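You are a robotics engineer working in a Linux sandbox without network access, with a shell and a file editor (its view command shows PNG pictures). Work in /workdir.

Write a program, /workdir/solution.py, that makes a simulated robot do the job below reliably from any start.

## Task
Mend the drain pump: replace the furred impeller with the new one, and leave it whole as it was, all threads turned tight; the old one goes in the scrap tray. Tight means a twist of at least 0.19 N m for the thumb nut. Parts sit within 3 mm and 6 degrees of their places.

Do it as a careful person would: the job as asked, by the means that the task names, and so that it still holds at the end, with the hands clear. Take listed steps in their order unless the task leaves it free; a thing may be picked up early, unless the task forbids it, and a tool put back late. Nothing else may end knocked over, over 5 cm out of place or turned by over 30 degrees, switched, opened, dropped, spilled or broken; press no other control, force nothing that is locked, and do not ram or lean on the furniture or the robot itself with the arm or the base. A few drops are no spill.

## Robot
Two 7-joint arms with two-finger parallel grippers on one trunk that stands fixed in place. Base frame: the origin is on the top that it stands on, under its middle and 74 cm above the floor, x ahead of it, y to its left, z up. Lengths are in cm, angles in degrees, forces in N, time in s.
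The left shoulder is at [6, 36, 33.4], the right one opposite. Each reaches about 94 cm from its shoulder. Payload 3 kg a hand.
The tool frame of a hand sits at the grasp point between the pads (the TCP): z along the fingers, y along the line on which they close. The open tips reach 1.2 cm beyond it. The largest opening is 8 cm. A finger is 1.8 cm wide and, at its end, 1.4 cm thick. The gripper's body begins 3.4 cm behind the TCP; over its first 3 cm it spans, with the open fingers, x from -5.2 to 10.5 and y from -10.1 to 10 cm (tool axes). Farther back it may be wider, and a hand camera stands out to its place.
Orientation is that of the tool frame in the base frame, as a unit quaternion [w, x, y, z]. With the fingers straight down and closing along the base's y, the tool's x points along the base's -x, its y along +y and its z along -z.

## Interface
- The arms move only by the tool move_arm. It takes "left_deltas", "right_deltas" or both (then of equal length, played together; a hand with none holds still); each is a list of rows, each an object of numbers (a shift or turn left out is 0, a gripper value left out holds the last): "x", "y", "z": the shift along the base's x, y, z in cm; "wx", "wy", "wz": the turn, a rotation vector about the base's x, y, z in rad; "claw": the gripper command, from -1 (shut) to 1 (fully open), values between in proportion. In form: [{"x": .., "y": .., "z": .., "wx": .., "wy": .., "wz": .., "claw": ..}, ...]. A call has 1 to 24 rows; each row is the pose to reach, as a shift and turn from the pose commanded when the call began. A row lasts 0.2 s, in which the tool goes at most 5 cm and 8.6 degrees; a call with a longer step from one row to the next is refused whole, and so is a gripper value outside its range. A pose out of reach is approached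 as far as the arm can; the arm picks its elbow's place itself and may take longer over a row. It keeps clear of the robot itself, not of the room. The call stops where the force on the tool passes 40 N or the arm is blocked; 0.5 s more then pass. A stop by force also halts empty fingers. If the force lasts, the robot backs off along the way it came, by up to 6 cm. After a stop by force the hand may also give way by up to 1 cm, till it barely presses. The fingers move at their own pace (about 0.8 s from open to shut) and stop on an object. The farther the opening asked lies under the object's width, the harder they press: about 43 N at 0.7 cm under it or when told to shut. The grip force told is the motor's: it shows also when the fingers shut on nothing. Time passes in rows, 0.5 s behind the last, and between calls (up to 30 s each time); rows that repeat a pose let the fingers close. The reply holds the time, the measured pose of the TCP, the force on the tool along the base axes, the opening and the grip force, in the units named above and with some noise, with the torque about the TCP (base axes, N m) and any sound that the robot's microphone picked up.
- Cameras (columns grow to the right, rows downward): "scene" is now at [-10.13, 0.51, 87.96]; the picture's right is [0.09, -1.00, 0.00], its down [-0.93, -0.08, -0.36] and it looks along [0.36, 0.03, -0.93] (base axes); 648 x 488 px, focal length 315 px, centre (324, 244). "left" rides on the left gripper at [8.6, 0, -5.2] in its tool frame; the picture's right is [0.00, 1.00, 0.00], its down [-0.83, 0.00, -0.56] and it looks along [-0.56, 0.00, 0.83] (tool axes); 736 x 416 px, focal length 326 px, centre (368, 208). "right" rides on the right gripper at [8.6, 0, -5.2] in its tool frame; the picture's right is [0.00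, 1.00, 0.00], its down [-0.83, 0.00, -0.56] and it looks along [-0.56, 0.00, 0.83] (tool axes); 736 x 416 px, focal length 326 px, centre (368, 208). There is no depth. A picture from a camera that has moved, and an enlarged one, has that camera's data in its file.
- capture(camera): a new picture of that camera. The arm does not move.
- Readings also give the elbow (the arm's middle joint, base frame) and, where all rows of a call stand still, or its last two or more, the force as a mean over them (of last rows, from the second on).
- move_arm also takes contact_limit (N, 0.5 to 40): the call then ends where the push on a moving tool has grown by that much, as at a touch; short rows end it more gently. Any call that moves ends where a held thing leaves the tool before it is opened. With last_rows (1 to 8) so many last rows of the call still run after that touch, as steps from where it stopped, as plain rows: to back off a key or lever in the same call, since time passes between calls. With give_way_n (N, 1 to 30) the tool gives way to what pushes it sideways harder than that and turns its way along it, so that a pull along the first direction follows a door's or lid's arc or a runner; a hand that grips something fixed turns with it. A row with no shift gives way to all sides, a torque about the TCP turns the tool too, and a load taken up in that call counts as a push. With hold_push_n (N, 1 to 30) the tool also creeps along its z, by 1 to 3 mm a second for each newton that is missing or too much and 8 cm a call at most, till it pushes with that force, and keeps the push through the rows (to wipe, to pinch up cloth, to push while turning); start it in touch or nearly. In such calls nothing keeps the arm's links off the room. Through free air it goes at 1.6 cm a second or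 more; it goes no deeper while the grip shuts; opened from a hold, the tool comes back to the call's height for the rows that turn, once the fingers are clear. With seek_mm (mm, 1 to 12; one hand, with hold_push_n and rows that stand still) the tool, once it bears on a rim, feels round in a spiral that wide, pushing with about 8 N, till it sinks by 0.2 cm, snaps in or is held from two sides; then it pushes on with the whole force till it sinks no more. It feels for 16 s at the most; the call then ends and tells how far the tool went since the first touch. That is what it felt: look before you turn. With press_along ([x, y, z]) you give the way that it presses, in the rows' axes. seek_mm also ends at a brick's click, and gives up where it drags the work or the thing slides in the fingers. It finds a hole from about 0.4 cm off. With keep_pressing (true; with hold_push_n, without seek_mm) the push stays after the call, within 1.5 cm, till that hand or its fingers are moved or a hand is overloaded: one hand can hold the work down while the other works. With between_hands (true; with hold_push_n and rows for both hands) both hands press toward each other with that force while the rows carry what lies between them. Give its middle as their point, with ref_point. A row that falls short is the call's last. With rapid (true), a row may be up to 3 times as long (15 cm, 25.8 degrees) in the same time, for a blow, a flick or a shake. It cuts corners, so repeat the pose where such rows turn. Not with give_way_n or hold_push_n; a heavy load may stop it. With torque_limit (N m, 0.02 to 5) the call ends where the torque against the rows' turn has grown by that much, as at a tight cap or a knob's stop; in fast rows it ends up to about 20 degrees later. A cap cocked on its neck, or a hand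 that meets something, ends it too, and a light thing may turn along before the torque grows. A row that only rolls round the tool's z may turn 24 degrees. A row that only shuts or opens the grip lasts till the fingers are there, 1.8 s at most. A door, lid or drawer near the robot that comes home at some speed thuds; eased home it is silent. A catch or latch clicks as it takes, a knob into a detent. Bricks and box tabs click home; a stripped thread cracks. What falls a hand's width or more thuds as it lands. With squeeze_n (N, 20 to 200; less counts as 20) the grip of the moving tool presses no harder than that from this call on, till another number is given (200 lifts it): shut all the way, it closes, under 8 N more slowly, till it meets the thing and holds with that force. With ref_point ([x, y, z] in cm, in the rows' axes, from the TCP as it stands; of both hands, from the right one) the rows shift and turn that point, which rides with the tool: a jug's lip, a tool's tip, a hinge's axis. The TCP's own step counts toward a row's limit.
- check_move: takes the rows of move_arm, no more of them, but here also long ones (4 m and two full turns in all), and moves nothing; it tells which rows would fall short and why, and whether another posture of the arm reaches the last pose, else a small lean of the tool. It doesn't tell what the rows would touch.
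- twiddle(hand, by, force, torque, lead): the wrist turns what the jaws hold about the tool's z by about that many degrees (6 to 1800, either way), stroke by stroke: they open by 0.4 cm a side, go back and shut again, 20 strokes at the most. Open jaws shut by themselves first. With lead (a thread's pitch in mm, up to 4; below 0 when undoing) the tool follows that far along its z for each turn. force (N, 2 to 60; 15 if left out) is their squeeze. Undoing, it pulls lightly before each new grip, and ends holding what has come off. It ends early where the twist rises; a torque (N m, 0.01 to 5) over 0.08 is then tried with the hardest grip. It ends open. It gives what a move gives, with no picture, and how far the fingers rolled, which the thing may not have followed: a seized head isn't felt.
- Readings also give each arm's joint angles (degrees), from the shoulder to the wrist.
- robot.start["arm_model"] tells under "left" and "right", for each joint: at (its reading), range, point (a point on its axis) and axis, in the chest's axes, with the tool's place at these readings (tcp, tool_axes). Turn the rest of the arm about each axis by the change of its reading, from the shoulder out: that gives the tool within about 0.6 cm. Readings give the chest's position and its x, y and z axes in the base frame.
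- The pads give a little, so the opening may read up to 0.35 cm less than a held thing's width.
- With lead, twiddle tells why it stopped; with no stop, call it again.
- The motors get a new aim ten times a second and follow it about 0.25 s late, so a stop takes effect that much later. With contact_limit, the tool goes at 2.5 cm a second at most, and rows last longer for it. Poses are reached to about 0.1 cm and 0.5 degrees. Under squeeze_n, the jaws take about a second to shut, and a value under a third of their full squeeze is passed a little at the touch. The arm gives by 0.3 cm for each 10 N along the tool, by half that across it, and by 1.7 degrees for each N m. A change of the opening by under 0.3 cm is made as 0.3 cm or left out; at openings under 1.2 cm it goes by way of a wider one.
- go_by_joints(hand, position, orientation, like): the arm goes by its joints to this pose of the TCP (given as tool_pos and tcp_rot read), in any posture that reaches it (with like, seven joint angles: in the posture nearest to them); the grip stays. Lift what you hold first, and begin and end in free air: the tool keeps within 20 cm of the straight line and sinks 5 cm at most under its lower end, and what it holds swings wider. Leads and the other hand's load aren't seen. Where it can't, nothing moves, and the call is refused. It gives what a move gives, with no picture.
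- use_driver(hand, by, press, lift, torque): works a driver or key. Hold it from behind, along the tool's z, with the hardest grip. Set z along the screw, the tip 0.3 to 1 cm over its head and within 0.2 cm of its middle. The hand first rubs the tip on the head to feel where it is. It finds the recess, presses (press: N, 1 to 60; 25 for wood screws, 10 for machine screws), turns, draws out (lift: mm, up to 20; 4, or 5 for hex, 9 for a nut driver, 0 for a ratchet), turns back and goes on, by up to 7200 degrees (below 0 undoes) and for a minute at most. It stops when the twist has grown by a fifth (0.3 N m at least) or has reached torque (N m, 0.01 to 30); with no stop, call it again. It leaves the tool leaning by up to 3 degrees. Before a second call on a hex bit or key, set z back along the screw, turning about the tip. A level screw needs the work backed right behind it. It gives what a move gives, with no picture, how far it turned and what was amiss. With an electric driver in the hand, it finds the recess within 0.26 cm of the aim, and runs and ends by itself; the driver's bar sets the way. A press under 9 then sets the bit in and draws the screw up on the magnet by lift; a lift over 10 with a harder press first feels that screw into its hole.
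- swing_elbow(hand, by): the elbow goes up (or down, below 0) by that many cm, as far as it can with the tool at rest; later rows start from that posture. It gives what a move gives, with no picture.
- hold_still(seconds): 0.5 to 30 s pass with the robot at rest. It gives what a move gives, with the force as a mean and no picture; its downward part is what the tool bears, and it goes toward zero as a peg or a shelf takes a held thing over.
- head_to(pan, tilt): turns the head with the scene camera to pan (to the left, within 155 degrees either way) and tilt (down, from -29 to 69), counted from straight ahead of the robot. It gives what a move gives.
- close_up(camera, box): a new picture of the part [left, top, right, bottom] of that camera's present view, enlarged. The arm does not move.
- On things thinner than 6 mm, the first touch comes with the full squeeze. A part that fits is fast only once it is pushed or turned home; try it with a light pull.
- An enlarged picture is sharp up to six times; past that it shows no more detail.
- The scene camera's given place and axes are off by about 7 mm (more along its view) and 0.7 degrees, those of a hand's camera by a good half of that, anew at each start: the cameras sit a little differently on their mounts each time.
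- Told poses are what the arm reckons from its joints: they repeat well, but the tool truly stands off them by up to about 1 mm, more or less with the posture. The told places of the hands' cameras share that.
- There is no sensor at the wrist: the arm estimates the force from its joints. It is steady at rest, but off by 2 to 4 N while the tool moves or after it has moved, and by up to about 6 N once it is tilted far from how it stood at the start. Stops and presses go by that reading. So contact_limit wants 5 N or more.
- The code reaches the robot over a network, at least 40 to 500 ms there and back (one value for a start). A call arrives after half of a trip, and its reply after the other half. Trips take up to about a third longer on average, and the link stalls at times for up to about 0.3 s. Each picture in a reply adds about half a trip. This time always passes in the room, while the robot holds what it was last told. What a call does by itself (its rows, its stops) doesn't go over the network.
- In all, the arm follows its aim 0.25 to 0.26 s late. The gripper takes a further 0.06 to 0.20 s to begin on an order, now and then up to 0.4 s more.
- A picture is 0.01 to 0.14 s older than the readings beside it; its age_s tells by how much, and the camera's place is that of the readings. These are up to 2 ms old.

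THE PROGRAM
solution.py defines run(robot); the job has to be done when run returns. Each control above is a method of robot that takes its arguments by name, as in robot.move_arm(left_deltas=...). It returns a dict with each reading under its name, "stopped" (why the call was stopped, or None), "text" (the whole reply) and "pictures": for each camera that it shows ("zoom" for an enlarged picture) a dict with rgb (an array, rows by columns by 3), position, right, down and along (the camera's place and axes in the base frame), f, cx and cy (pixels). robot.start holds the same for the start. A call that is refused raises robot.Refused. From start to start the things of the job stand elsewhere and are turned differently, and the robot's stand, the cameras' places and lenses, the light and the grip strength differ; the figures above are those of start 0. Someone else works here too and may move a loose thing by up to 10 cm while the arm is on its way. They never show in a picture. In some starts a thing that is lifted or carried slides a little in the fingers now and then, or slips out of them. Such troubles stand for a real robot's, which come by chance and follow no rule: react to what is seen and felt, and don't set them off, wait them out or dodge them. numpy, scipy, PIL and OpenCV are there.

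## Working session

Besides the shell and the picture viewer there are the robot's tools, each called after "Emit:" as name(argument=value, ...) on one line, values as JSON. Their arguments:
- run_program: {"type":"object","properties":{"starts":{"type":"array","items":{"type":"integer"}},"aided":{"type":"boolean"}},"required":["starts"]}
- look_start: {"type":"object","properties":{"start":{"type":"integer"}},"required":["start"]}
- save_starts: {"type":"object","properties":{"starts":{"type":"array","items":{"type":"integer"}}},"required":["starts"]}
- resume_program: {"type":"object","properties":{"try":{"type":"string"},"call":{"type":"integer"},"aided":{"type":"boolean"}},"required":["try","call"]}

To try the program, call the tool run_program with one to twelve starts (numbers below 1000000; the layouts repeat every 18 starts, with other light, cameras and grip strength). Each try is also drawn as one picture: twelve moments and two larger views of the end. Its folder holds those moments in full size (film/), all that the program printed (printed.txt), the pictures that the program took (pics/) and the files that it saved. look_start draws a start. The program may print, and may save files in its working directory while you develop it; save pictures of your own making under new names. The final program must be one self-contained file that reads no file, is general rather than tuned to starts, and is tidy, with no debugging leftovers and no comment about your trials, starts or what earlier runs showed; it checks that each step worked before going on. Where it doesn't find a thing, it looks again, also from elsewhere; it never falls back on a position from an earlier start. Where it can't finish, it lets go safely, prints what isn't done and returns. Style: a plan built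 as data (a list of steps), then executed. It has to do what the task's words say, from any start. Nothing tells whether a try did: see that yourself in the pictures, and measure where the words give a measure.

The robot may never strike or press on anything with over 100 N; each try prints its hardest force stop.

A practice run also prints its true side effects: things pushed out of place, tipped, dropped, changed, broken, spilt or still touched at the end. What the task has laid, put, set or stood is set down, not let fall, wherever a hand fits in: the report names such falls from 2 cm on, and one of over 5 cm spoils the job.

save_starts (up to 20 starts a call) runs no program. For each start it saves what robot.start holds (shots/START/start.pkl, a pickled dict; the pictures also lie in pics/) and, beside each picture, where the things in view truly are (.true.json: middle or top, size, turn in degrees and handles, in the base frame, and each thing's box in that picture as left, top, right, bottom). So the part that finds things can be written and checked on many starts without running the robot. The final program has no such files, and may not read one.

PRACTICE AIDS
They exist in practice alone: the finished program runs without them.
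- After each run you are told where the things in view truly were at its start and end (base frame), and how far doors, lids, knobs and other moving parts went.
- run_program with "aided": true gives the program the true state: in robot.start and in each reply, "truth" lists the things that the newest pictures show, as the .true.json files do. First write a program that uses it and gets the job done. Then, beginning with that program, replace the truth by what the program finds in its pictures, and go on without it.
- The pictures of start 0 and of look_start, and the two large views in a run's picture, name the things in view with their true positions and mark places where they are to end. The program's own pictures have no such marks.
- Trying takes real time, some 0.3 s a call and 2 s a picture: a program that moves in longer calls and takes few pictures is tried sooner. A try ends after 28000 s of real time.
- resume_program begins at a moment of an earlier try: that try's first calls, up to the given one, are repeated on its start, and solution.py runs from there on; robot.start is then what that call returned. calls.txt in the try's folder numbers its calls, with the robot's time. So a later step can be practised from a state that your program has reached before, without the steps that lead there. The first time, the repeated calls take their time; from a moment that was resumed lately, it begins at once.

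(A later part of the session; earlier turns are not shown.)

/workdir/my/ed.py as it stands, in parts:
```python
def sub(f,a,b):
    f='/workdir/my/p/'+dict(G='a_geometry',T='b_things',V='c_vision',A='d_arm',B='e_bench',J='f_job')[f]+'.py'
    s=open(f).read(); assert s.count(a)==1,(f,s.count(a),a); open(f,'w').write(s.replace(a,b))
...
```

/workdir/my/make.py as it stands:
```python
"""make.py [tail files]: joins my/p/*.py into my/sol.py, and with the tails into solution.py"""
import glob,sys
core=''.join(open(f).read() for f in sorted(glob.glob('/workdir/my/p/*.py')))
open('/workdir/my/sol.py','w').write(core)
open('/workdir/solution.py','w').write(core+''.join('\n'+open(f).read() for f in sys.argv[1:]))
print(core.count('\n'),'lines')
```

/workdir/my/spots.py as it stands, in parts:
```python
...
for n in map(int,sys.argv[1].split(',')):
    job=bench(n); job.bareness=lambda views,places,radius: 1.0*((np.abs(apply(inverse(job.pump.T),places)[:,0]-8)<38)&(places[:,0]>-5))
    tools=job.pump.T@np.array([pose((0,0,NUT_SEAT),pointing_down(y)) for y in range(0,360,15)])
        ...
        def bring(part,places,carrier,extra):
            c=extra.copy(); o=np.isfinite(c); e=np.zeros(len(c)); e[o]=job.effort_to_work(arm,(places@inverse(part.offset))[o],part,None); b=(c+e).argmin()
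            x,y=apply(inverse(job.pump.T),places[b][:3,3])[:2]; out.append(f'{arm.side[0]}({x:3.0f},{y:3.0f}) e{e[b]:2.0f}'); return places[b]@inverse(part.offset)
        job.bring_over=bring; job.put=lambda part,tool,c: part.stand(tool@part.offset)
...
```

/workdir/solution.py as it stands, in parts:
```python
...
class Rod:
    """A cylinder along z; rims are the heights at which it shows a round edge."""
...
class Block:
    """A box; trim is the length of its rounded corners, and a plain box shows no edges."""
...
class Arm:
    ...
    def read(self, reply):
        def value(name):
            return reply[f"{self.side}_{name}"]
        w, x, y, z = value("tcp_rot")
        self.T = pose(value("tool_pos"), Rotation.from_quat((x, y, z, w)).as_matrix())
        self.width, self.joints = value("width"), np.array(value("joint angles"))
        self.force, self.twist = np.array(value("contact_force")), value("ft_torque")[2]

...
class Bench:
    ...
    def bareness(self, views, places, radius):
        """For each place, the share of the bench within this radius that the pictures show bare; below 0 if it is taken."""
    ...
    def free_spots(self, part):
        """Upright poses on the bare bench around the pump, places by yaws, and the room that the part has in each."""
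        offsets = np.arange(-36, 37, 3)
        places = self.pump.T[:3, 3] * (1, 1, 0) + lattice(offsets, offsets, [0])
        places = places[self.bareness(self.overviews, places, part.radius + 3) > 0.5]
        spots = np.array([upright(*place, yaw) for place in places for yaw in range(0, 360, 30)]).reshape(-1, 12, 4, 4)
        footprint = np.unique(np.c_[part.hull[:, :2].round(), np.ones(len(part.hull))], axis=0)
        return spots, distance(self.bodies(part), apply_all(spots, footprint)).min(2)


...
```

```bash
cd /workdir && cat my/zone.py && cat my/p/d_arm.py
```

```text
"""zone.py layouts part [shift]: map of where a loose part can be grasped (.), only shoved (s) or not reached (#), in the pump's frame"""
from reach import *
def bench(n):
    job=Job(FakeRobot()); t=truth(n)
    job.pump.stand(t['pump']); job.tray.stand(t['tray']); job.leaflet.stand(t['leaflet']); job.things['new impeller'].stand(t['new'])
    for p in job.parts[:-1]: p.stand(job.pump.T@p.seats[0],job.pump)
    return job
if __name__=='__main__':
  for n in map(int,sys.argv[1].split(',')):
    job=bench(n); part=[p for p in job.parts if p.name.startswith(sys.argv[2])][0]
    if len(sys.argv)>3: job.leaflet.stand(job.leaflet.T@pose((0,float(sys.argv[3]),0)))
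    t=time.time(); print('layout',n,'leaflet in pump frame',(inverse(job.pump.T)@job.leaflet.T)[:2,3],round(yaw_of(inverse(job.pump.T)@job.leaflet.T)))
    for x in np.arange(19.5,-14,-3):
        row=''
        for y in np.arange(15,-16,-3):
            T=job.pump.T@upright(x,y); part.stand(T)
            if distance(job.bodies(part),apply(T,part.hull)).min()<0.05: row+='  '; continue
            row+=' .' if np.isfinite(can_grasp(job,part)) else ' s' if can_shove(job,part) else ' #'
        print(f'{x:6.1f}',row,flush=True)
    print(round(time.time()-t),'s')
# ---------------------------------------------------------------- the arms

CAMERA_MOUNT = pose((8.626, 0, -5.183), rot("y", -34.2) @ rot("z", 90))
UPPER_ARM, FOREARM, FOREARM_RADIUS, WRIST_OFFSET, HAND_LENGTH = 32.66, 39.28, 5.5, 8.8, 21.04
FOREARM_BALLS = ((0, 0), (0.15, 0), (0.3, 0), (0.45, 0), (0, 7.5), (0.2, 7.5))
WRIST_SWING, LEAST_BEND, ELBOW_JOINT = 155, -8, 3
TRAVEL_STEP, TURN_STEP, ROLL_STEP, ROWS = 3.0, 8.0, 23.0, 24
SHUT, WIDE = 0.0, 8.0
FEEL, CREEP, GIVE = 8.0, 0.1, 0.015

POST = [Rod(4.7, 0, 6), Rod(2.2, 0, 9), Block((-10, 8), (-2.5, 2.5), (8.5, 10.5)), Rod(2.2, 0, 80, (0, 0, 10), rot("y", -11))]
BASES = [shape for side in (-1, 1) for shape in (
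    Block((-9.4, 13), (27 * side, 45 * side), (0, 5)), Rod(7, 0, 24, (6, 36 * side, 0)), Rod(7.5, 24, 41, (6, 36 * side, 0)))]


def finger_shapes(width):
    return [shape for s in (-1, 1) for shape in (
        Block((-0.85, 0.85), (s * (width / 2 + 0.05), s * (width / 2 + 1.4)), (-0.55, 1), plain=True),
        Block((-1, 1), (s * (width / 2 + 1), s * (width / 2 + 2.6)), (-3.4, -0.6), plain=True))]


def pad_edges(width):
    """The edges of the finger pads as the hand's own camera sees them."""
    return [Lines(((0.88, inner, 0.97), (0.88, outer, 0.97)), ((0.88, outer, 0.8), (0.88, outer, -0.52)),
                  ((-0.88, inner, -0.52), (-0.88, outer * 0.98, -0.52)), ((-0.88, inner, -0.52), (-0.88, inner, 0.1)))
            for inner, outer in ((s * width / 2, s * (width / 2 + 0.925)) for s in (-1, 1))]


def hand_balls(opening):
    """The hand as balls in the tool frame: their middles and radii."""
    def on_fingers(xs, outs, zs):
        return lattice(xs, np.outer((-1, 1), np.add(outs, opening / 2)).ravel(), zs)
    groups = [(on_fingers((-0.47, 0.47), (0.43, 1), (0.77, -0.05)), 0.45), (on_fingers([0], [1.2], [-1.2]), 1.0),
              (on_fingers([0], [1.7], [-2.6]), 1.0), (lattice((-1.2, 1.2), np.linspace(-9.1, 9.1, 11), [-4.4]), 1.05),
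              (lattice([0], np.linspace(-8, 8, 7), [-8]), 2.5), (lattice([-4], (-0.5, 0.5), (-6, -8)), 1.5),
              (lattice((8.5, 10), (-0.5, 0.5), (-5.6, -7.6)), 1.25), (lattice([5], [0], [-9]), 2.5),
              (lattice([0], [0], (-13, -18, -23, -27)), 5.0), (lattice([4.4], [4.4], [-14.5]), 3.0)]
    return np.vstack([middles for middles, _ in groups]), np.concatenate([np.full(len(middles), r) for middles, r in groups])


def room_below(tools, opening):
    """How far the hand may sink from each tool pose before it is all but on the bench."""
    middles, radii = hand_balls(opening)
    tips = tools[..., 2, 3] - np.abs(tools[..., 2, :3]) @ np.add(FINGER_TIP, (0, opening / 2 + 1.4, 0))
    others = apply_all(tools, middles[radii >= 1])[..., 2] - radii[radii >= 1]
    return np.minimum(tips - 0.1, others.min(-1) - 0.4)


def most_upright(part, grasp):
    """The pose, tipped as little as the hand allows and on the bench or just over it, in which this grasp can leave a part."""
    turns = Rotation.from_rotvec(np.outer(range(-175, 181, 5), grasp[:3, 1]), degrees=True).as_matrix()
    poses = np.array([pose((0, 0, -(part.hull @ turn[2]).min()), turn) for turn in turns])
    gaps = -room_below(poses @ grasp, part.grip.opening).clip(None, 0)
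    best = np.where((gaps < 1.2) & (tilt_of(poses @ grasp) > 101), tilt_of(poses) + 15 * gaps, np.inf).argmin()
    return raised(poses[best], gaps[best] + 0.01 * (gaps[best] > 0))


def stretch(start, goal, step=TRAVEL_STEP):
    """Evenly spaced poses on the straight way to a goal that is turned by less than half a turn."""
    length, angle = apart(start, goal)
    count = max(1, math.ceil(length / step), math.ceil(angle / TURN_STEP))
    turn = Rotation.from_matrix(goal[:3, :3] @ start[:3, :3].T).as_rotvec()
    return [pose(start[:3, 3] + share * (goal - start)[:3, 3], Rotation.from_rotvec(share * turn).as_matrix() @ start[:3, :3])
            for share in np.arange(1, count + 1) / count]


def rolling(start, degrees, rise=0.0, step=ROLL_STEP):
    """Poses that turn a downward tool about the upright; above 0 undoes a right-hand thread."""
    count = max(1, math.ceil(abs(degrees) / step))
    return [raised(start, share * rise) @ upright(yaw=-share * degrees) for share in np.arange(1, count + 1) / count]


class Arm:
    """One arm with its gripper and camera. T is where the tool is, aim where it was last told to be."""

    def __init__(self, robot, side):
        self.robot, self.side, self.sign = robot, side, 1 if side == "left" else -1
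        self.model, self.chest = robot.start["arm_model"][side], np.array(robot.start["chest position"])
        self.shoulder = self.chest + self.model["point"][0]
        self.fix, self.calibrated, self.refused = np.eye(4), False, []
        self.read(robot.start)
        self.aim = self.T

    def ask(self, control, **arguments):
        try:
            return getattr(self.robot, control)(**arguments)
        except self.robot.Refused as refusal:
            raise Trouble(f"{control} was refused: {refusal}") from refusal

    def read(self, reply):
        def value(name):
            return reply[f"{self.side}_{name}"]
        w, x, y, z = value("tcp_rot")
        self.T = pose(value("tool_pos"), Rotation.from_quat((x, y, z, w)).as_matrix())
        self.width, self.joints = value("width"), np.array(value("joint angles"))
        self.force, self.twist = np.array(value("contact_force")), value("ft_torque")[2]

    @property
    def yaw(self):
        return self.angles(self.aim)[0]

    def look(self):
        """Take a picture. The tool has to hang free: its pose is also taken as its aim."""
        view = View(self.ask("capture", camera=self.side)["pictures"][self.side], self.T[:3, 3], self.width, self.fix)
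        self.T = self.aim = view.tool
        return view

    def rows(self, poses, **extra):
        rows, last = [], np.zeros(3)
        for T in poses:
            turn = Rotation.from_matrix(T[:3, :3] @ self.aim[:3, :3].T).as_rotvec()
            last = min((turn + 2 * math.pi * k * unit(turn) for k in (0, -1)), key=lambda way: np.linalg.norm(way - last))
            numbers = map(float, [*(T - self.aim)[:3, 3], *last])
            rows.append(dict(zip(("x", "y", "z", "wx", "wy", "wz"), numbers), **extra))
        return {f"{self.side}_deltas": rows}

    def move(self, poses, opening=None, **options):
        """Go through the poses. Gives True where a limit among the options ended the motion."""
        claw = {} if opening is None else {"claw": opening / 4 - 1}
        for first in range(0, len(poses), ROWS):
            some = poses[first:first + ROWS]
            reply = self.ask("move_arm", **self.rows(some, **claw), **options)
            self.read(reply)
            stop = reply["stopped"] or ("out of reach" if "out of reach" in reply["text"] else None)
            self.aim = self.T if stop else some[-1]
            if stop and ("as much as was asked" in stop or "by the amount asked" in stop):
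                return True
            if stop and ("out of reach" in stop or "blocked" in stop):
                self.refused.append(some[-1])
            if stop:
                raise Trouble(f"the {self.side} arm was stopped: {stop}")
        return False

    def jaws(self, opening, **options):
        self.move([self.aim], opening, **options)

    def feel_to(self, *goals, limit=FEEL, step=0.5):
        """Go straight from goal to goal, gently; gives True at a touch."""
        poses = [self.aim]
        for goal in goals:
            poses += stretch(poses[-1], goal, step)
        return self.move(poses[1:], contact_limit=limit)

    def come_down(self, tool, beyond=0.0, limit=FEEL):
        """Come straight down on a pose, making good the arm's own error shortly before; gives True at a touch."""
        for _ in range(2):
            if not self.feel_to(raised(tool, self.aim[2, 3] - tool[2, 3] - 0.3), raised(tool, 2.7), limit=limit):
                break
        else:
            return True
        self.aim = self.T
        return self.feel_to(raised(tool, 2.4), raised(tool, -beyond), limit=limit, step=0.2)

    def press(self, force, depth):
        """Creep straight down till the push reaches the force, then ease off; the aim sinks by the depth at most.
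        How the arm bends sideways under the load is made good on the way."""
        place, idle = self.T[:3, 3], self.force
        for way, push in ((-1, force), (1, FEEL)):
            for _ in range(round(depth / CREEP)):
                if way * (self.force[2] - push) < 0:
                    break
                amends = (place - self.T[:3, 3] + GIVE * (self.force - idle)) * (1, 1, 0)
                self.move(stretch(self.aim, raised(pose(amends) @ self.aim, way * CREEP), CREEP / 2.5))
        self.move([pose((place - self.aim[:3, 3]) * (1, 1, 0)) @ self.aim])

    def raise_elbow(self):
        """Bring the elbow back up once it has wandered far round."""
        if abs(self.joints[2]) > 40:
            with contextlib.suppress(Trouble):
                self.read(self.ask("swing_elbow", hand=self.side, by=20))
                self.aim = self.T

    def first_short(self, poses):
        """The index of the first pose that the robot says it would not reach; their number if none."""
        some = np.unique(np.linspace(len(poses) - 1, 0, ROWS).round().astype(int))
        found = re.search(r"fall short: rows? (\d+)", self.ask("check_move", **self.rows([poses[k] for k in some]))["text"])
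        return some[int(found.group(1)) - 1] if found else len(poses)

    def links(self, joints):
        """The tool's pose, and each joint's point and axis, at these joint angles."""
        T, points, axes = pose(self.chest), [], []
        for point, axis, angle in zip(self.model["point"], self.model["axis"], np.radians(joints - self.model["at"])):
            points.append(apply(T, point))
            axes.append(T[:3, :3] @ axis)
            turn = cv2.Rodrigues(np.multiply(axis, angle))[0]
            T = T @ pose(point - turn @ point, turn)
        return T @ pose(self.model["tcp"], np.transpose(self.model["tool_axes"])), np.array(points), np.array(axes)

    @property
    def bodies(self):
        """The hand, the shoulder, the upper arm and the forearm as they stand now."""
        _, points, axes = self.links(self.joints)
        found = [([Block((-5.2, 10.5), (-10.1, 10), (-11, 1.2)), Rod(6, -31, -11)], self.T)]
        for start, end in (points[1] + np.outer((-7, 7), axes[1]), points[[1, 2]], points[[3, 5]]):
            turn = Rotation.align_vectors([end - start], [(0, 0, 1)])[0].as_matrix()
            found.append(([Rod(6, -5, np.linalg.norm(end - start) + 5)], pose(start, turn)))
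        return found

    def joints_along(self, poses):
        """The joint angles at each pose, as the robot turns its joints as little as it can."""
        joints, found = self.joints, []
        for goal in poses:
            for share in (1 / 3, 1 / 2, 1):
                T, points, axes = self.links(joints)
                slopes = np.c_[np.cross(axes, T[:3, 3] - points) / 100, axes].T
                gap = np.r_[(goal - T)[:3, 3] / 100, cv2.Rodrigues(goal[:3, :3] @ T[:3, :3].T)[0].ravel()]
                joints = joints + np.degrees(slopes.T @ np.linalg.solve(slopes @ slopes.T + 1e-5 * np.eye(6), share * gap))
            found.append(joints)
        return found

    def limbs(self, joints):
        """The two bends of the elbow, then the middles of the forearm's balls, at these joint angles."""
        _, points, axes = self.links(joints)
        return [*points[2:4], *(points[4] + share * (points[3] - points[4]) - aside * axes[5] for share, aside in FOREARM_BALLS)]

    def easy_yaw(self, places):
        """The yaw in the middle of the wrist's range, for a tool at each place."""
        out = places - self.shoulder
        return np.degrees(np.arctan2(out[..., 1], out[..., 0])) - 45 * self.sign

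    def angles(self, tools):
        """Yaw, pitch and roll of tool poses, with the yaw counted within the wrist's range."""
        yaw, roll, pitch = Rotation.from_matrix(tools[..., :3, :3] @ rot("y", 180)).as_euler("ZXY", degrees=True).T
        easy = self.easy_yaw(tools[..., :3, 3])
        return easy + wrapped(yaw - easy), pitch, roll

    def crossing(self, start, goal, swing=False):
        """Poses from start to goal that keep the wrist in its range: straight, or swinging round the shoulder."""
        def numbers(T):
            x, y, z = T[:3, 3] - self.shoulder
            return np.array([*((math.hypot(x, y), math.atan2(y, x)) if swing else (x, y)), z, *self.angles(T)])

        def tool(a, b, z, *angles):
            x, y = (a * math.cos(b), a * math.sin(b)) if swing else (a, b)
            return pose(self.shoulder + (x, y, z), pointing_down(*angles))

        fine = np.array([tool(*row) for row in np.linspace(numbers(start), numbers(goal), 25)])
        lengths, angles = apart(fine[1:], fine[:-1])
        count = max(1, math.ceil(24 * max(lengths.max() / TRAVEL_STEP, angles.max() / TURN_STEP)))
        return [tool(*row) for row in np.linspace(numbers(start), numbers(goal), count + 1)[1:]]

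    def posture(self, tools, opening):
        """For many tool poses at once, with the elbow up: the balls that make up the hand and the forearm,
        the arm's stretch, and how far the hand is bent down from the forearm."""
        middles, radii = hand_balls(opening)
        hand, axis = apply_all(tools, middles), tools[:, :3, 2]
        out = tools[:, :3, 3] - HAND_LENGTH * axis - self.shoulder
        right = unit(np.cross(axis, out))
        out -= WRIST_OFFSET * np.cross(right, axis)
        span, way = np.linalg.norm(out, axis=1, keepdims=True), unit(out)
        along = (span ** 2 + UPPER_ARM ** 2 - FOREARM ** 2) / (2 * span)
        elbow = along * way + np.sqrt(np.maximum(UPPER_ARM ** 2 - along ** 2, 0)) * unit((0, 0, 1) - way[:, 2:] * way)
        forearm = np.stack([out + share * (elbow - out) + aside * right for share, aside in FOREARM_BALLS], axis=1)
        bend = np.degrees(np.arcsin((np.cross(axis, unit(out - elbow)) * unit(np.cross(way, (0, 0, 1)))).sum(1)))
        balls = np.concatenate([hand, self.shoulder + forearm], axis=1)
        return balls, np.r_[radii, [FOREARM_RADIUS] * len(FOREARM_BALLS)], span[:, 0], bend
```

```bash
cd /workdir && sed -i 's/&(places\[:,0\]>-5))/\&(places[:,0]>-30))/' my/spots.py && sed -i "s/out.append(f'{arm.side\[0\]}({x:3.0f},{y:3.0f}) e{e\[b\]:2.0f}')/out.append(f'{arm.side[0]}({x:3.0f},{y:3.0f})[{places[b][0,3]:3.0f},{places[b][1,3]:3.0f}] e{e[b]:2.0f}')/" my/spots.py && python3 my/make.py && time python3 my/spots.py 0,1,2,3,4,5,6,7,8,9,10,11,12,13,14,15,16,17
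```

```text
1750 lines
 0 gap 22  r(  6, 24)[ 32, 31] e 1  r(  9,-18)[ 35,-11] e 1  r( 15,-36)[ 41,-29] e 1  r(  9,-27)[ 35,-20] e 6
 1 gap 32  r( 12,  3)[ 38,  5] e 3  r(  9,-15)[ 35,-13] e 1  r( 15,-27)[ 41,-25] e 1  r( 15, -6)[ 41, -4] e 2
 2 gap 31  l(  2, 15)[ 29,-11] e 0  l( 11, -6)[ 50,-20] e 4  l( 11, 19)[ 32, -2] e 1  l( 21, 21)[ 38,  7] e 0
 3 gap 23  r(  3,-15)[ 29, -8] e 1  r(  9,-21)[ 35,-14] e 1  r( 15,-30)[ 41,-23] e 0  r( 24,-36)[ 50,-29] e 1
 4 gap 24  r(  0, 15)[ 31, 17] e 3  r(  3,-15)[ 34,-13] e 1  r(  6,-24)[ 37,-22] e 3  r(  0, 24)[ 31, 26] e 0
 5 gap 30  l( 13, 13)[ 31, -3] e 2  r(-19,-32)[-23,-12] e 0  r( 13, 38)[ 49, 15] e 0  r( -4, 38)[ 37, 27] e 0
 6 gap 30  l( 27, 18)[ 48, 15] e 1  l( 12,-15)[ 33,-18] e 1  l( 12,-27)[ 33,-30] e 0  l( 30, 30)[ 51, 27] e 0
 7 gap 19  r(  6, 15)[ 37, 32] e 6  r( -3,-21)[ 28, -4] e 0  r(-15, -6)[ 16, 11] e 3  r(  0,-30)[ 31,-13] e 4
 8 gap 23  r(  6, 15)[ 37, 22] e 0  r(  0,-15)[ 31, -8] e 0  r(  0, 24)[ 31, 31] e 1  r(  6,-21)[ 37,-14] e 2
 9 gap 26  r(  3, 21)[ 34, 28] e 0  r(  0,-15)[ 31, -8] e 0  r(  9,-21)[ 40,-14] e 0  r( 21,-24)[ 52,-17] e 0
10 gap 26  r(  6, 18)[ 37, 25] e 0  r(  6,-21)[ 37,-14] e 0  r(  9,-30)[ 40,-23] e 1  r( 12,  9)[ 43, 16] e 2
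11 gap 35  r(  3, 21)[ 34, 28] e 0  r(  0,-15)[ 31, -8] e 0  r( 15, -6)[ 46,  1] e 0  r(  9,-21)[ 40,-14] e 0
12 gap 29  r(  9, 18)[ 35, 20] e 0  r(  9,-15)[ 35,-13] e 1  r( 15,-24)[ 41,-22] e 1  r( 12, -6)[ 38, -4] e 3
13 gap 31  r( 15,  9)[ 41, 11] e 2  r(  9,-15)[ 35,-13] e 1  r( 15,-24)[ 41,-22] e 0  r( 15, 18)[ 41, 20] e 0
14 gap 31  r(  6, 18)[ 37, 25] e 0  r(  0,-15)[ 31, -8] e 0  r(  9,-21)[ 40,-14] e 0  r( 15, -3)[ 46,  4] e 0
15 gap 31  r( 15,  0)[ 41,  2] e 3  r(  9,-15)[ 35,-13] e 1  r( 15,-24)[ 41,-22] e 0  r( 15, -9)[ 41, -7] e 0
16 gap 27  r(  6, 15)[ 37, 22] e 1  r(  0,-15)[ 31, -8] e 0  r(  9,-21)[ 40,-14] e 0  r(  3, 24)[ 34, 31] e 1
17 gap 30  r(  3, 18)[ 34, 20] e 0  r(  3,-15)[ 34,-13] e 1  r(  9,-24)[ 40,-22] e 1  r( 12, -9)[ 43, -7] e 1
real	1m22.224s
user	1m18.270s
sys	0m3.958s
```

```bash
cd /workdir && cat my/t_log.py && cat my/ed.py && cat my/make.py && diff <(cat my/final_candidate.py) solution.py
```

```text
# ---- development hooks
import time as _time, pickle as _pickle
_LOG=open('log.txt','w'); _N=[0,0.0]; _JOB=[]
def _log(*a): print(f'[{_N[0]} {_N[1]:.0f}s]',*a,file=_LOG,flush=True)
def _p(T): return 'None' if T is None else f'({T[0,3]:.2f} {T[1,3]:.2f} {T[2,3]:.2f} y{yaw_of(T):.1f} l{float(tilt_of(T)):.1f})'
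class _Robot:
    def __init__(s,r): s._r=r; s.start=r.start; s.Refused=r.Refused
    def __getattr__(s,n):
        f=getattr(s._r,n)
        def g(**k):
            o=f(**k); _N[0]+=1; _N[1]=o.get('time',_N[1])
            if n=='move_arm':
                h='left' if 'left_deltas' in k else 'right'; rows=k[h+'_deltas']; opt={a:b for a,b in k.items() if 'deltas' not in a}
                extra=[l for l in o['text'].split('\n') if not l.startswith(('left_','right_','time','chest','head','stop','right joints','left joints'))]
                _log('  mv',h[0],len(rows),opt or '',o[h+'_tool_pos'],'F',o.get(h+'_mean force',o[h+'_contact_force']),'Tz',o[h+'_ft_torque'][2],'w',o[h+'_width'],'g',o[h+'_gripper_force'],'j',[round(o[h+'_joint angles'][i]) for i in (0,1,2,6)],'e',round(o[h+'_elbow'][2]),(o['stopped'] or '')[11:110],extra or '')
            elif n=='check_move' and 'short' in o['text']: _log('  ck',o['text'][:200].replace('\n',' '))
            elif n=='capture':
                _log('  pic')
                if 'truth' in o and _JOB and _JOB[0].worker:
                    t=o['truth']; t=t['things'] if isinstance(t,dict) else t; a=_JOB[0].worker
                    for x in t:
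                        if 'centre' in x: _TRUE[x['name']+(str(sum(y['name']==x['name'] for y in t[:[id(z) for z in t].index(id(x))])))]=x
                        if 'centre' in x and x['name'][:4] in ('thum','clam','pump','new ','furr') and (np.linalg.norm(x['centre']-a.T[:3,3]-a.T[:3,2]*4)<4.5 or x['tilt']>3) and 'box' not in x['name']: _log('     true',x['name'],x['centre'],'in tool',apply(inverse(a.T),x['centre']).round(2),x['yaw'],x['tilt'])
            return o
        return g
def _wrap(owner,name,show):
    f=getattr(owner,name) if not isinstance(owner,dict) else owner[name]
    def g(*a,**k):
        t=_time.process_time(); r=f(*a,**k); _log(name,show(r,*a),f'cpu{_time.process_time()-t:.1f}'); return r
    g.__name__=name
    if isinstance(owner,dict): owner[name]=g
    else: setattr(owner,name,g)
_wrap(globals(),'sweep',lambda r,t,*a:f'{t.name} {_p(r[0])} {r[1]:.2f}')
_wrap(globals(),'best_fit',lambda r,*a:f'{np.round(r[0],2).tolist()} {r[1]:.2f}')
for _n in ('see_on_pump','see_loose'): _wrap(Bench,_n,lambda r,s,v,t,*a:f'{t.name} {r} {_p(t.T)}')
_wrap(Bench,'refresh_pump',lambda r,s,*a:_p(s.pump.T))
_wrap(Bench,'calibrate',lambda r,s,a:f'{a.side} {_p(s.pump.T)} {a.fix[:3,3].round(3)} {Rotation.from_matrix(a.fix[:3,:3]).as_rotvec(degrees=True).round(3)}')
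_wrap(Job,'check_hold',lambda r,s,v,p:f'{p.name} askew={p.askew} {_p(p.offset)}')
_wrap(Job,'go_over',lambda r,s,p,*a:f'{p.name} {r is not None and (s.worker.side,p.grips.index(p.grip),np.round(s.worker.angles(p.T@r)),round(float(tilt_of(most_upright(p,r)))))}')
_wrap(Job,'stroke_ends',lambda r,*a:np.round(r))
_look0=Arm.look
def _look(s):
    v=_look0(s)
    if _JOB: _pickle.dump(dict(tool=s.T,fix=s.fix,width=s.width,things={n:(t.T,getattr(t.carrier,'name',getattr(t.carrier,'side',None))) for n,t in _JOB[0].things.items() if t.offset is not None}),open(f'st{_N[0]:03d}.pkl','wb'))
    return v
Arm.look=_look
_init0=Job.__init__
def _init(s,r): _init0(s,r); _JOB.append(s)
Job.__init__=_init
_rec0=Job.recover
def _rec(s):
    import sys; _log('!!!! TROUBLE',sys.exc_info()[1]); _rec0(s)
Job.recover=_rec
def _step(f):
    def g(job,*a): _log('====',f.__name__,*[t.name for t in a]); return f(job,*a)
    g.__name__=f.__name__; return g
PLAN[:]=[(_step(f),*n) for f,*n in PLAN]
_run0=run
def run(robot): _run0(_Robot(robot))
_TRUE={}
def _truth_of(name):
    k={'left nut':'thum','right nut':'thum','clamp plate':'clam','pump housing':'pump h','furred impeller':'furr','new impeller':'new '}.get(name,'zzz')
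    return [(x['centre'],x['yaw'],x['tilt']) for n,x in _TRUE.items() if n.startswith(k)]
_wrap(Bench,'see_fallen',lambda r,s,v,t,T,reach,d:f'{t.name} reach{reach} {r[0]:.2f} {_p(r[1])} TRUE {_truth_of(t.name)}')
_wrap(Bench,'note_lie',lambda r,s,t,T:f'{t.name} {_p(t.T)} on {getattr(t.carrier,"name",None)}')
_shove0=Job.shove
def _shove(s,p): _log('SHOVE',p.name,_p(p.T)); _shove0(s,p)
Job.shove=_shove
_wrap(Job,'bring_over',lambda r,s,p,pl,c,*a:f'{p.name} {getattr(c,"name",None)} {None if r is None else (_p(r@p.offset),np.round(s.worker.angles(r)))}')
def sub(f,a,b):
    f='/workdir/my/p/'+dict(G='a_geometry',T='b_things',V='c_vision',A='d_arm',B='e_bench',J='f_job')[f]+'.py'
    s=open(f).read(); assert s.count(a)==1,(f,s.count(a),a); open(f,'w').write(s.replace(a,b))
def between(f,a,b,new):
    f='/workdir/my/p/'+dict(G='a_geometry',T='b_things',V='c_vision',A='d_arm',B='e_bench',J='f_job')[f]+'.py'
    s=open(f).read(); assert s.count(a)==1,(f,s.count(a),a); i=s.index(a); j=s.index(b,i) if b else len(s); open(f,'w').write(s[:i]+new+s[j:])
"""make.py [tail files]: joins my/p/*.py into my/sol.py, and with the tails into solution.py"""
import glob,sys
core=''.join(open(f).read() for f in sorted(glob.glob('/workdir/my/p/*.py')))
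open('/workdir/my/sol.py','w').write(core)
open('/workdir/solution.py','w').write(core+''.join('\n'+open(f).read() for f in sys.argv[1:]))
print(core.count('\n'),'lines')
1228a1229,1234
>     def route_costs(self, part, spots):
>         """The cost of carrying a part between its seat and each spot: by the length, and more over the pump or by the leaflet."""
>         routes = np.linspace((self.pump.T @ part.seats[0])[:3, 3] * (1, 1, 0), spots[..., :3, 3], 15)
>         narrow = sum((8 - distance([thing.body], routes)).clip(0) for thing in (self.pump, self.leaflet) if not thing.lost)
>         return np.linalg.norm(routes[-1] - routes[0], axis=-1) * (1 / 4 + narrow.mean(0) / 12)
> 
1487c1493
<         cost = np.where(room < 3, np.inf, apart(spots, self.pump.T)[0] / 4 + (6 - room).clip(0))
---
>         cost = np.where(room < 3, np.inf, self.route_costs(part, spots) + (6 - room).clip(0))
```

```bash
cd /workdir && cat > /tmp/e.py <<'E'
import sys; sys.path.insert(0,'/workdir/my')
from ed import *
sub('A','''POST = [Rod(4.7''','''ROBOT_FRONT = 13
POST = [Rod(4.7''')
sub('A','''    Block((-9.4, 13), (27 * side, 45 * side), (0, 5)), Rod(7, 0, 24, (6, 36 * side, 0)), Rod(7.5, 24, 41, (6, 36 * side, 0)))]''',
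'''    Block((-9.4, ROBOT_FRONT), (27 * side, 45 * side), (0, 5)),
    Rod(7, 0, 24, (6, 36 * side, 0)), Rod(7.5, 24, 41, (6, 36 * side, 0)))]''')
sub('B','''        """Upright poses on the bare bench around the pump, places by yaws, and the room that the part has in each."""''',
'''        """Upright poses on the bare bench before the robot and near the pump, places by yaws, and the part's room in each."""''')
sub('B','''        places = places[self.bareness(self.overviews, places, part.radius + 3) > 0.5]''',
'''        places = places[(places[:, 0] > ROBOT_FRONT) & (self.bareness(self.overviews, places, part.radius + 3) > 0.5)]''')
E
python3 /tmp/e.py && python3 my/make.py && python3 my/spots.py 2,5,6,7 && awk 'length>130' solution.py | wc -l
```

```text
1752 lines
 2 gap 31  l(  2, 15)[ 29,-11] e 0  l( 11, -6)[ 50,-20] e 4  l( 11, 19)[ 32, -2] e 1  l( 21, 21)[ 38,  7] e 0
 5 gap 30  l( 13, 13)[ 31, -3] e 2  r( 11,  6)[ 25, -6] e 5  r( 13, 38)[ 49, 15] e 0  r( -4, 38)[ 37, 27] e 0
 6 gap 30  l( 27, 18)[ 48, 15] e 1  l( 12,-15)[ 33,-18] e 1  l( 12,-27)[ 33,-30] e 0  l( 30, 30)[ 51, 27] e 0
 7 gap 19  r(  6, 15)[ 37, 32] e 6  r( -3,-21)[ 28, -4] e 0  r(-15, -6)[ 16, 11] e 3  r(  0,-30)[ 31,-13] e 4
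0
```

```bash
cd /workdir && python3 my/make.py my/t_log.py && python3 -c "import ast;ast.parse(open('solution.py').read())"
```

```text
1752 lines
```

Emit:
run_program(starts=[192,193,194,195,196,197,200,203,204,205,221,239])

```text
start 192: the program ran to its end; ended at 898 s after 475 calls; force stops 0; side effects: none; picture: runs/053_start192/film.png
truly, at the start (base frame, cm): new impeller middle [34.0, 4.4, 1.3], turned -56.0 degrees; pump housing middle [24.4, 2.0, 9.9], turned -90.0 degrees; clamp plate middle [26.0, 2.0, 11.6], turned -90.0 degrees; thumb nut middle [26.0, 6.6, 11.8], turned -90.0 degrees; thumb nut middle [26.0, -2.6, 11.8], turned -90.0 degrees; scrap tray top [18.8, 16.7, 0.4], turned -120.0 degrees; drain pump leaflet middle [55.3, 8.4, 13.3], turned -87.0 degrees; pump spares box middle [59.0, -48.0, 6.0], turned -99.0 degrees; scrap tray middle [18.8, 16.7, 1.5], turned -120.0 degrees
truly, at the end (base frame, cm): new impeller middle [26.0, 2.0, 9.0], turned -150.0 degrees; pump housing middle [24.4, 2.0, 9.9], turned -89.0 degrees; clamp plate middle [26.0, 1.9, 11.6], turned -90.0 degrees; thumb nut middle [26.0, 6.6, 11.8], turned -144.0 degrees; thumb nut middle [26.0, -2.6, 11.8], turned -128.0 degrees; scrap tray top [18.8, 16.7, 0.4], turned -120.0 degrees
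seat pump housing: the pump housing catches on the way down
The pump is mended.

start 193: the program ran to its end; ended at 1105 s after 553 calls; force stops 1, the hardest at 40 N; side effects: none; picture: runs/053_start193/film.png
truly, at the start (base frame, cm): new impeller middle [34.2, 0.8, 1.3], turned 38.0 degrees; pump housing middle [24.4, 2.0, 9.9], turned -90.0 degrees; clamp plate middle [26.0, 2.0, 11.6], turned -90.0 degrees; thumb nut middle [26.0, 6.6, 11.8], turned -90.0 degrees; thumb nut middle [26.0, -2.6, 11.8], turned -90.0 degrees; scrap tray top [27.4, 19.7, 0.4], turned 53.0 degrees; drain pump leaflet middle [57.3, 7.9, 13.3], turned -97.0 degrees; scrap tray middle [27.4, 19.7, 1.5], turned 53.0 degrees; pump spares box middle [59.0, -48.0, 6.0], turned -99.0 degrees
truly, at the end (base frame, cm): new impeller middle [26.0, 2.0, 9.0], turned -30.0 degrees; pump housing middle [24.4, 2.0, 9.9], turned -90.0 degrees; clamp plate middle [25.9, 1.9, 11.6], turned -90.0 degrees; thumb nut middle [26.0, 6.6, 11.8], turned -162.0 degrees; thumb nut middle [26.0, -2.6, 11.8], turned -169.0 degrees; scrap tray top [27.4, 19.7, 0.4], turned 53.0 degrees
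press on new impeller: the new impeller isn't between the fingers
screw on left nut: the right arm was stopped: stopped in row 12 (right hand): the force on the tool passed its limit at 40 N (the readings are from after the stop); the commanded pose is now the measured one
The pump is mended.

start 194: the program ran to its end; ended at 982 s after 541 calls; force stops 0; side effects: none; picture: runs/053_start194/film.png
truly, at the start (base frame, cm): new impeller middle [19.5, 26.2, 1.3], turned 94.0 degrees; pump housing middle [29.4, 7.0, 9.9], turned -90.0 degrees; clamp plate middle [31.0, 7.0, 11.6], turned -90.0 degrees; thumb nut middle [31.0, 11.6, 11.8], turned -90.0 degrees; thumb nut middle [31.0, 2.4, 11.8], turned -90.0 degrees; furred impeller middle [31.0, 7.0, 9.0], turned -90.0 degrees; scrap tray top [25.9, 40.2, 0.4], turned -99.0 degrees; drain pump leaflet middle [61.7, 13.6, 13.3], turned -81.0 degrees; scrap tray middle [25.9, 40.2, 1.5], turned -99.0 degrees
truly, at the end (base frame, cm): new impeller middle [31.0, 7.0, 9.0], turned 90.0 degrees; pump housing middle [29.4, 6.9, 9.9], turned -90.0 degrees; clamp plate middle [31.0, 6.9, 11.6], turned -89.0 degrees; thumb nut middle [31.0, 11.6, 11.8], turned -162.0 degrees; thumb nut middle [31.0, 2.4, 11.8], turned 142.0 degrees; furred impeller middle [26.9, 37.1, 1.7], turned -131.0 degrees; scrap tray top [25.9, 40.2, 0.4], turned -99.0 degrees
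unscrew right nut: the right arm was stopped: stopped in row 5 (right hand): the held thing left the tool; the commanded pose is now the measured one
The pump is mended.

start 195: the program ran to its end; ended at 856 s after 469 calls; force stops 0; side effects: none; picture: runs/053_start195/film.png
truly, at the start (base frame, cm): new impeller middle [10.1, 19.4, 1.3], turned 80.0 degrees; pump housing middle [24.4, 2.0, 9.9], turned -90.0 degrees; clamp plate middle [26.0, 2.0, 11.6], turned -90.0 degrees; thumb nut middle [26.0, 6.6, 11.8], turned -90.0 degrees; thumb nut middle [26.0, -2.6, 11.8], turned -90.0 degrees; furred impeller middle [26.0, 2.0, 9.0], turned -90.0 degrees; scrap tray top [36.6, 21.2, 0.4], turned -95.0 degrees; drain pump leaflet middle [56.8, 11.0, 13.3], turned -84.0 degrees; scrap tray middle [36.6, 21.2, 1.5], turned -95.0 degrees
truly, at the end (base frame, cm): new impeller middle [26.0, 2.0, 9.0], turned 90.0 degrees; pump housing middle [24.4, 2.0, 9.9], turned -90.0 degrees; clamp plate middle [26.0, 2.0, 11.6], turned -90.0 degrees; thumb nut middle [26.0, 6.6, 11.8], turned -146.0 degrees; thumb nut middle [26.0, -2.6, 11.8], turned -134.0 degrees; furred impeller middle [36.6, 21.3, 1.7], turned -32.0 degrees; scrap tray top [36.6, 21.2, 0.4], turned -95.0 degrees
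The pump is mended.

start 196: the program ran to its end; ended at 1118 s after 557 calls; force stops 0; side effects: none; picture: runs/053_start196/film.png
truly, at the start (base frame, cm): new impeller middle [28.7, 23.1, 1.3], turned -160.0 degrees; pump housing middle [29.4, 7.0, 9.9], turned -90.0 degrees; clamp plate middle [31.0, 7.0, 11.6], turned -90.0 degrees; thumb nut middle [31.0, 11.6, 11.8], turned -90.0 degrees; thumb nut middle [31.0, 2.4, 11.8], turned -90.0 degrees; scrap tray top [15.9, 15.1, 0.4], turned 127.0 degrees; drain pump leaflet middle [58.2, -5.1, 13.3], turned -73.0 degrees
truly, at the end (base frame, cm): new impeller middle [31.0, 7.0, 9.0], turned -29.0 degrees; pump housing middle [29.4, 7.0, 9.9], turned -90.0 degrees; clamp plate middle [30.9, 6.9, 11.6], turned -90.0 degrees; thumb nut middle [31.0, 11.6, 11.8], turned -137.0 degrees; thumb nut middle [31.0, 2.4, 11.8], turned -176.0 degrees; furred impeller middle [16.2, 14.6, 1.7], turned -81.0 degrees; scrap tray top [15.9, 15.1, 0.4], turned 127.0 degrees
press on new impeller: the right arm was stopped: stopped in row 14 (right hand): the held thing left the tool; the commanded pose is now the measured one
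The pump is mended.

start 197: the program ran to its end; ended at 874 s after 480 calls; force stops 0; side effects: none; picture: runs/053_start197/film.png
truly, at the start (base frame, cm): new impeller middle [43.0, 19.3, 1.3], turned 76.0 degrees; pump housing middle [29.4, 2.0, 9.9], turned -90.0 degrees; clamp plate middle [31.0, 2.0, 11.6], turned -90.0 degrees; thumb nut middle [31.0, 6.6, 11.8], turned -90.0 degrees; thumb nut middle [31.0, -2.6, 11.8], turned -90.0 degrees; furred impeller middle [31.0, 2.0, 9.0], turned -90.0 degrees; scrap tray top [36.4, 33.9, 0.4], turned -122.0 degrees; drain pump leaflet middle [61.3, -7.6, 13.3], turned -87.0 degrees; scrap tray middle [36.4, 33.9, 1.5], turned -122.0 degrees
truly, at the end (base frame, cm): new impeller middle [31.0, 2.0, 9.0], turned 91.0 degrees; pump housing middle [29.4, 2.0, 9.9], turned -90.0 degrees; clamp plate middle [31.0, 1.9, 11.6], turned -90.0 degrees; thumb nut middle [31.0, 6.6, 11.8], turned -160.0 degrees; thumb nut middle [31.0, -2.6, 11.8], turned -173.0 degrees; furred impeller middle [35.0, 31.3, 1.7], turned -86.0 degrees; scrap tray top [36.4, 33.9, 0.4], turned -122.0 degrees
The pump is mended.

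start 200: the program ran to its end; ended at 787 s after 428 calls; force stops 0; side effects: none; picture: runs/053_start200/film.png
truly, at the start (base frame, cm): pump housing middle [37.0, -23.8, 9.9], turned -45.0 degrees; clamp plate middle [38.2, -22.6, 11.6], turned -45.0 degrees; thumb nut middle [34.9, -19.4, 11.8], turned -45.0 degrees; thumb nut middle [41.4, -25.9, 11.8], turned -45.0 degrees; drain pump leaflet middle [67.6, -7.8, 13.3], turned -35.0 degrees
truly, at the end (base frame, cm): pump housing middle [37.0, -23.8, 9.9], turned -45.0 degrees; clamp plate middle [38.3, -22.6, 11.6], turned -45.0 degrees; thumb nut middle [34.9, -19.4, 11.8], turned -118.0 degrees; thumb nut middle [41.4, -25.9, 11.8], turned -134.0 degrees; furred impeller middle [14.9, -9.0, 1.7], turned -105.0 degrees; scrap tray top [12.5, -7.4, 0.4], turned -42.0 degrees
The pump is mended.

start 203: the program ran to its end; ended at 1341 s after 684 calls; force stops 0; side effects: none; picture: runs/053_start203/film.png
truly, at the start (base frame, cm): new impeller middle [4.7, -9.8, 1.3], turned -49.0 degrees; pump housing middle [11.6, -1.7, 9.9], turned -135.0 degrees; clamp plate middle [12.7, -2.8, 11.6], turned -135.0 degrees; thumb nut middle [16.0, 0.4, 11.8], turned -135.0 degrees; thumb nut middle [9.5, -6.1, 11.8], turned -135.0 degrees; scrap tray top [31.9, 11.3, 0.4], turned 77.0 degrees; drain pump leaflet middle [39.5, -18.1, 13.3], turned -150.0 degrees; scrap tray middle [31.9, 11.3, 1.5], turned 77.0 degrees
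truly, at the end (base frame, cm): new impeller middle [12.8, -2.9, 9.0], turned -75.0 degrees; pump housing middle [11.6, -1.7, 9.9], turned -135.0 degrees; clamp plate middle [12.7, -2.9, 11.6], turned -134.0 degrees; thumb nut middle [16.0, 0.4, 11.8], turned 167.0 degrees; thumb nut middle [9.5, -6.1, 11.8], turned -93.0 degrees; furred impeller middle [32.3, 10.9, 1.7], turned -162.0 degrees; scrap tray top [31.9, 11.3, 0.4], turned 77.0 degrees; drain pump leaflet middle [39.5, -18.1, 13.3], turned -150.0 degrees
The pump is mended.

start 204: the program ran to its end; ended at 1077 s after 660 calls; force stops 0; side effects: none; picture: runs/053_start204/film.png
truly, at the start (base frame, cm): new impeller middle [19.6, 28.1, 1.3], turned -154.0 degrees; pump housing middle [19.4, -3.0, 9.9], turned -90.0 degrees; clamp plate middle [21.0, -3.0, 11.6], turned -90.0 degrees; thumb nut middle [21.0, 1.6, 11.8], turned -90.0 degrees; thumb nut middle [21.0, -7.6, 11.8], turned -90.0 degrees; scrap tray top [34.7, 18.6, 0.4], turned 46.0 degrees; drain pump leaflet middle [51.2, -16.0, 13.3], turned -79.0 degrees; scrap tray middle [34.7, 18.6, 1.5], turned 46.0 degrees
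truly, at the end (base frame, cm): pump housing middle [19.4, -3.0, 9.9], turned -91.0 degrees; clamp plate middle [20.9, -3.1, 11.6], turned -90.0 degrees; thumb nut middle [21.0, 1.6, 11.8], turned -130.0 degrees; thumb nut middle [21.0, -7.6, 11.8], turned 168.0 degrees; furred impeller middle [35.7, 17.5, 1.7], turned -13.0 degrees; scrap tray top [34.7, 18.6, 0.4], turned 46.0 degrees
The pump is mended.

start 205: the program ran to its end; ended at 1351 s after 585 calls; force stops 1, the hardest at 40 N; side effects: none; picture: runs/053_start205/film.png
truly, at the start (base frame, cm): new impeller middle [34.5, 4.3, 1.3], turned -129.0 degrees; pump housing middle [29.4, 17.0, 9.9], turned -90.0 degrees; clamp plate middle [31.0, 17.0, 11.6], turned -90.0 degrees; thumb nut middle [31.0, 21.6, 11.8], turned -90.0 degrees; thumb nut middle [31.0, 12.4, 11.8], turned -90.0 degrees; scrap tray top [26.6, 34.2, 0.4], turned -91.0 degrees; drain pump leaflet middle [50.0, 10.1, 13.3], turned -95.0 degrees; scrap tray middle [26.6, 34.2, 1.5], turned -91.0 degrees
truly, at the end (base frame, cm): new impeller middle [31.0, 17.0, 9.0], turned -149.0 degrees; pump housing middle [29.4, 17.0, 9.9], turned -90.0 degrees; clamp plate middle [30.9, 16.9, 11.6], turned -90.0 degrees; thumb nut middle [31.0, 21.6, 11.8], turned -133.0 degrees; thumb nut middle [31.0, 12.4, 11.8], turned -29.0 degrees; furred impeller middle [28.2, 34.0, 1.7], turned -31.0 degrees; scrap tray top [26.6, 34.2, 0.4], turned -91.0 degrees
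take off pump housing: the right arm was stopped: stopped in row 5 (right hand): the held thing left the tool; the commanded pose is now the measured one
seat pump housing: the right arm was stopped: stopped in row 1 (right hand): the force on the tool passed its limit at 40 N (the readings are from after the stop); the commanded pose is now the measured one
seat pump housing: the pump housing catches on the way down
screw on right nut: the right nut catches on the way down
The pump is mended.

start 221: the program ran to its end; ended at 3246 s after 6527 calls; force stops 0; side effects: none; picture: runs/053_start221/film.png
truly, at the start (base frame, cm): new impeller middle [4.7, -9.8, 1.3], turned -49.0 degrees; pump housing middle [11.6, -1.7, 9.9], turned -135.0 degrees; clamp plate middle [12.7, -2.8, 11.6], turned -135.0 degrees; thumb nut middle [16.0, 0.4, 11.8], turned -135.0 degrees; thumb nut middle [9.5, -6.1, 11.8], turned -135.0 degrees; scrap tray top [31.9, 11.3, 0.4], turned 77.0 degrees; drain pump leaflet middle [39.5, -18.1, 13.3], turned -150.0 degrees; scrap tray middle [31.9, 11.3, 1.5], turned 77.0 degrees
truly, at the end (base frame, cm): new impeller middle [4.8, -9.8, 1.3], turned -24.0 degrees; pump housing middle [36.9, 28.7, 2.9], turned 178.0 degrees; clamp plate middle [48.7, 15.2, 0.9], turned -60.0 degrees; thumb nut middle [30.7, -2.7, 0.7], turned -147.0 degrees; furred impeller middle [32.3, 11.1, 1.7], turned -165.0 degrees; scrap tray top [31.9, 11.3, 0.4], turned 77.0 degrees
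press on new impeller: the right arm was stopped: out of reach
press on new impeller: the new impeller can't be found
press on new impeller: the new impeller can't be found
press on new impeller: the new impeller can't be found
press on new impeller: the new impeller can't be found
press on new impeller: the new impeller can't be found
press on new impeller: the new impeller can't be found
Not done: press on new impeller, seat pump housing, seat clamp plate, screw on left nut, screw on right nut, stand clear

start 239: the program ran to its end; ended at 1500 s after 1128 calls; force stops 0; side effects: none; picture: runs/053_start239/film.png
truly, at the start (base frame, cm): pump housing middle [11.6, -1.7, 9.9], turned -135.0 degrees; clamp plate middle [12.7, -2.8, 11.6], turned -135.0 degrees; thumb nut middle [16.0, 0.4, 11.8], turned -135.0 degrees; thumb nut middle [9.5, -6.1, 11.8], turned -135.0 degrees; scrap tray top [31.9, 11.3, 0.4], turned 77.0 degrees; drain pump leaflet middle [39.5, -18.1, 13.3], turned -150.0 degrees
truly, at the end (base frame, cm): new impeller middle [12.7, -2.9, 9.0], turned 165.0 degrees; pump housing middle [11.6, -1.7, 9.9], turned -135.0 degrees; clamp plate middle [12.7, -2.9, 11.6], turned -135.0 degrees; thumb nut middle [16.0, 0.4, 11.8], turned 160.0 degrees; thumb nut middle [9.5, -6.1, 11.8], turned 150.0 degrees; furred impeller middle [32.1, 11.3, 1.7], turned -168.0 degrees; scrap tray top [31.9, 11.3, 0.4], turned 77.0 degrees; drain pump leaflet middle [39.5, -18.1, 13.3], turned -150.0 degrees; scrap tray middle [31.9, 11.3, 1.5], turned 77.0 degrees
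stand clear: the right arm can't get out of the way
stand clear: the right arm can't get out of the way
stand clear: the right arm can't get out of the way
stand clear: the right arm can't get out of the way
stand clear: the right arm can't get out of the way
stand clear: the right arm can't get out of the way
stand clear: the right arm can't get out of the way
Not done: stand clear
```

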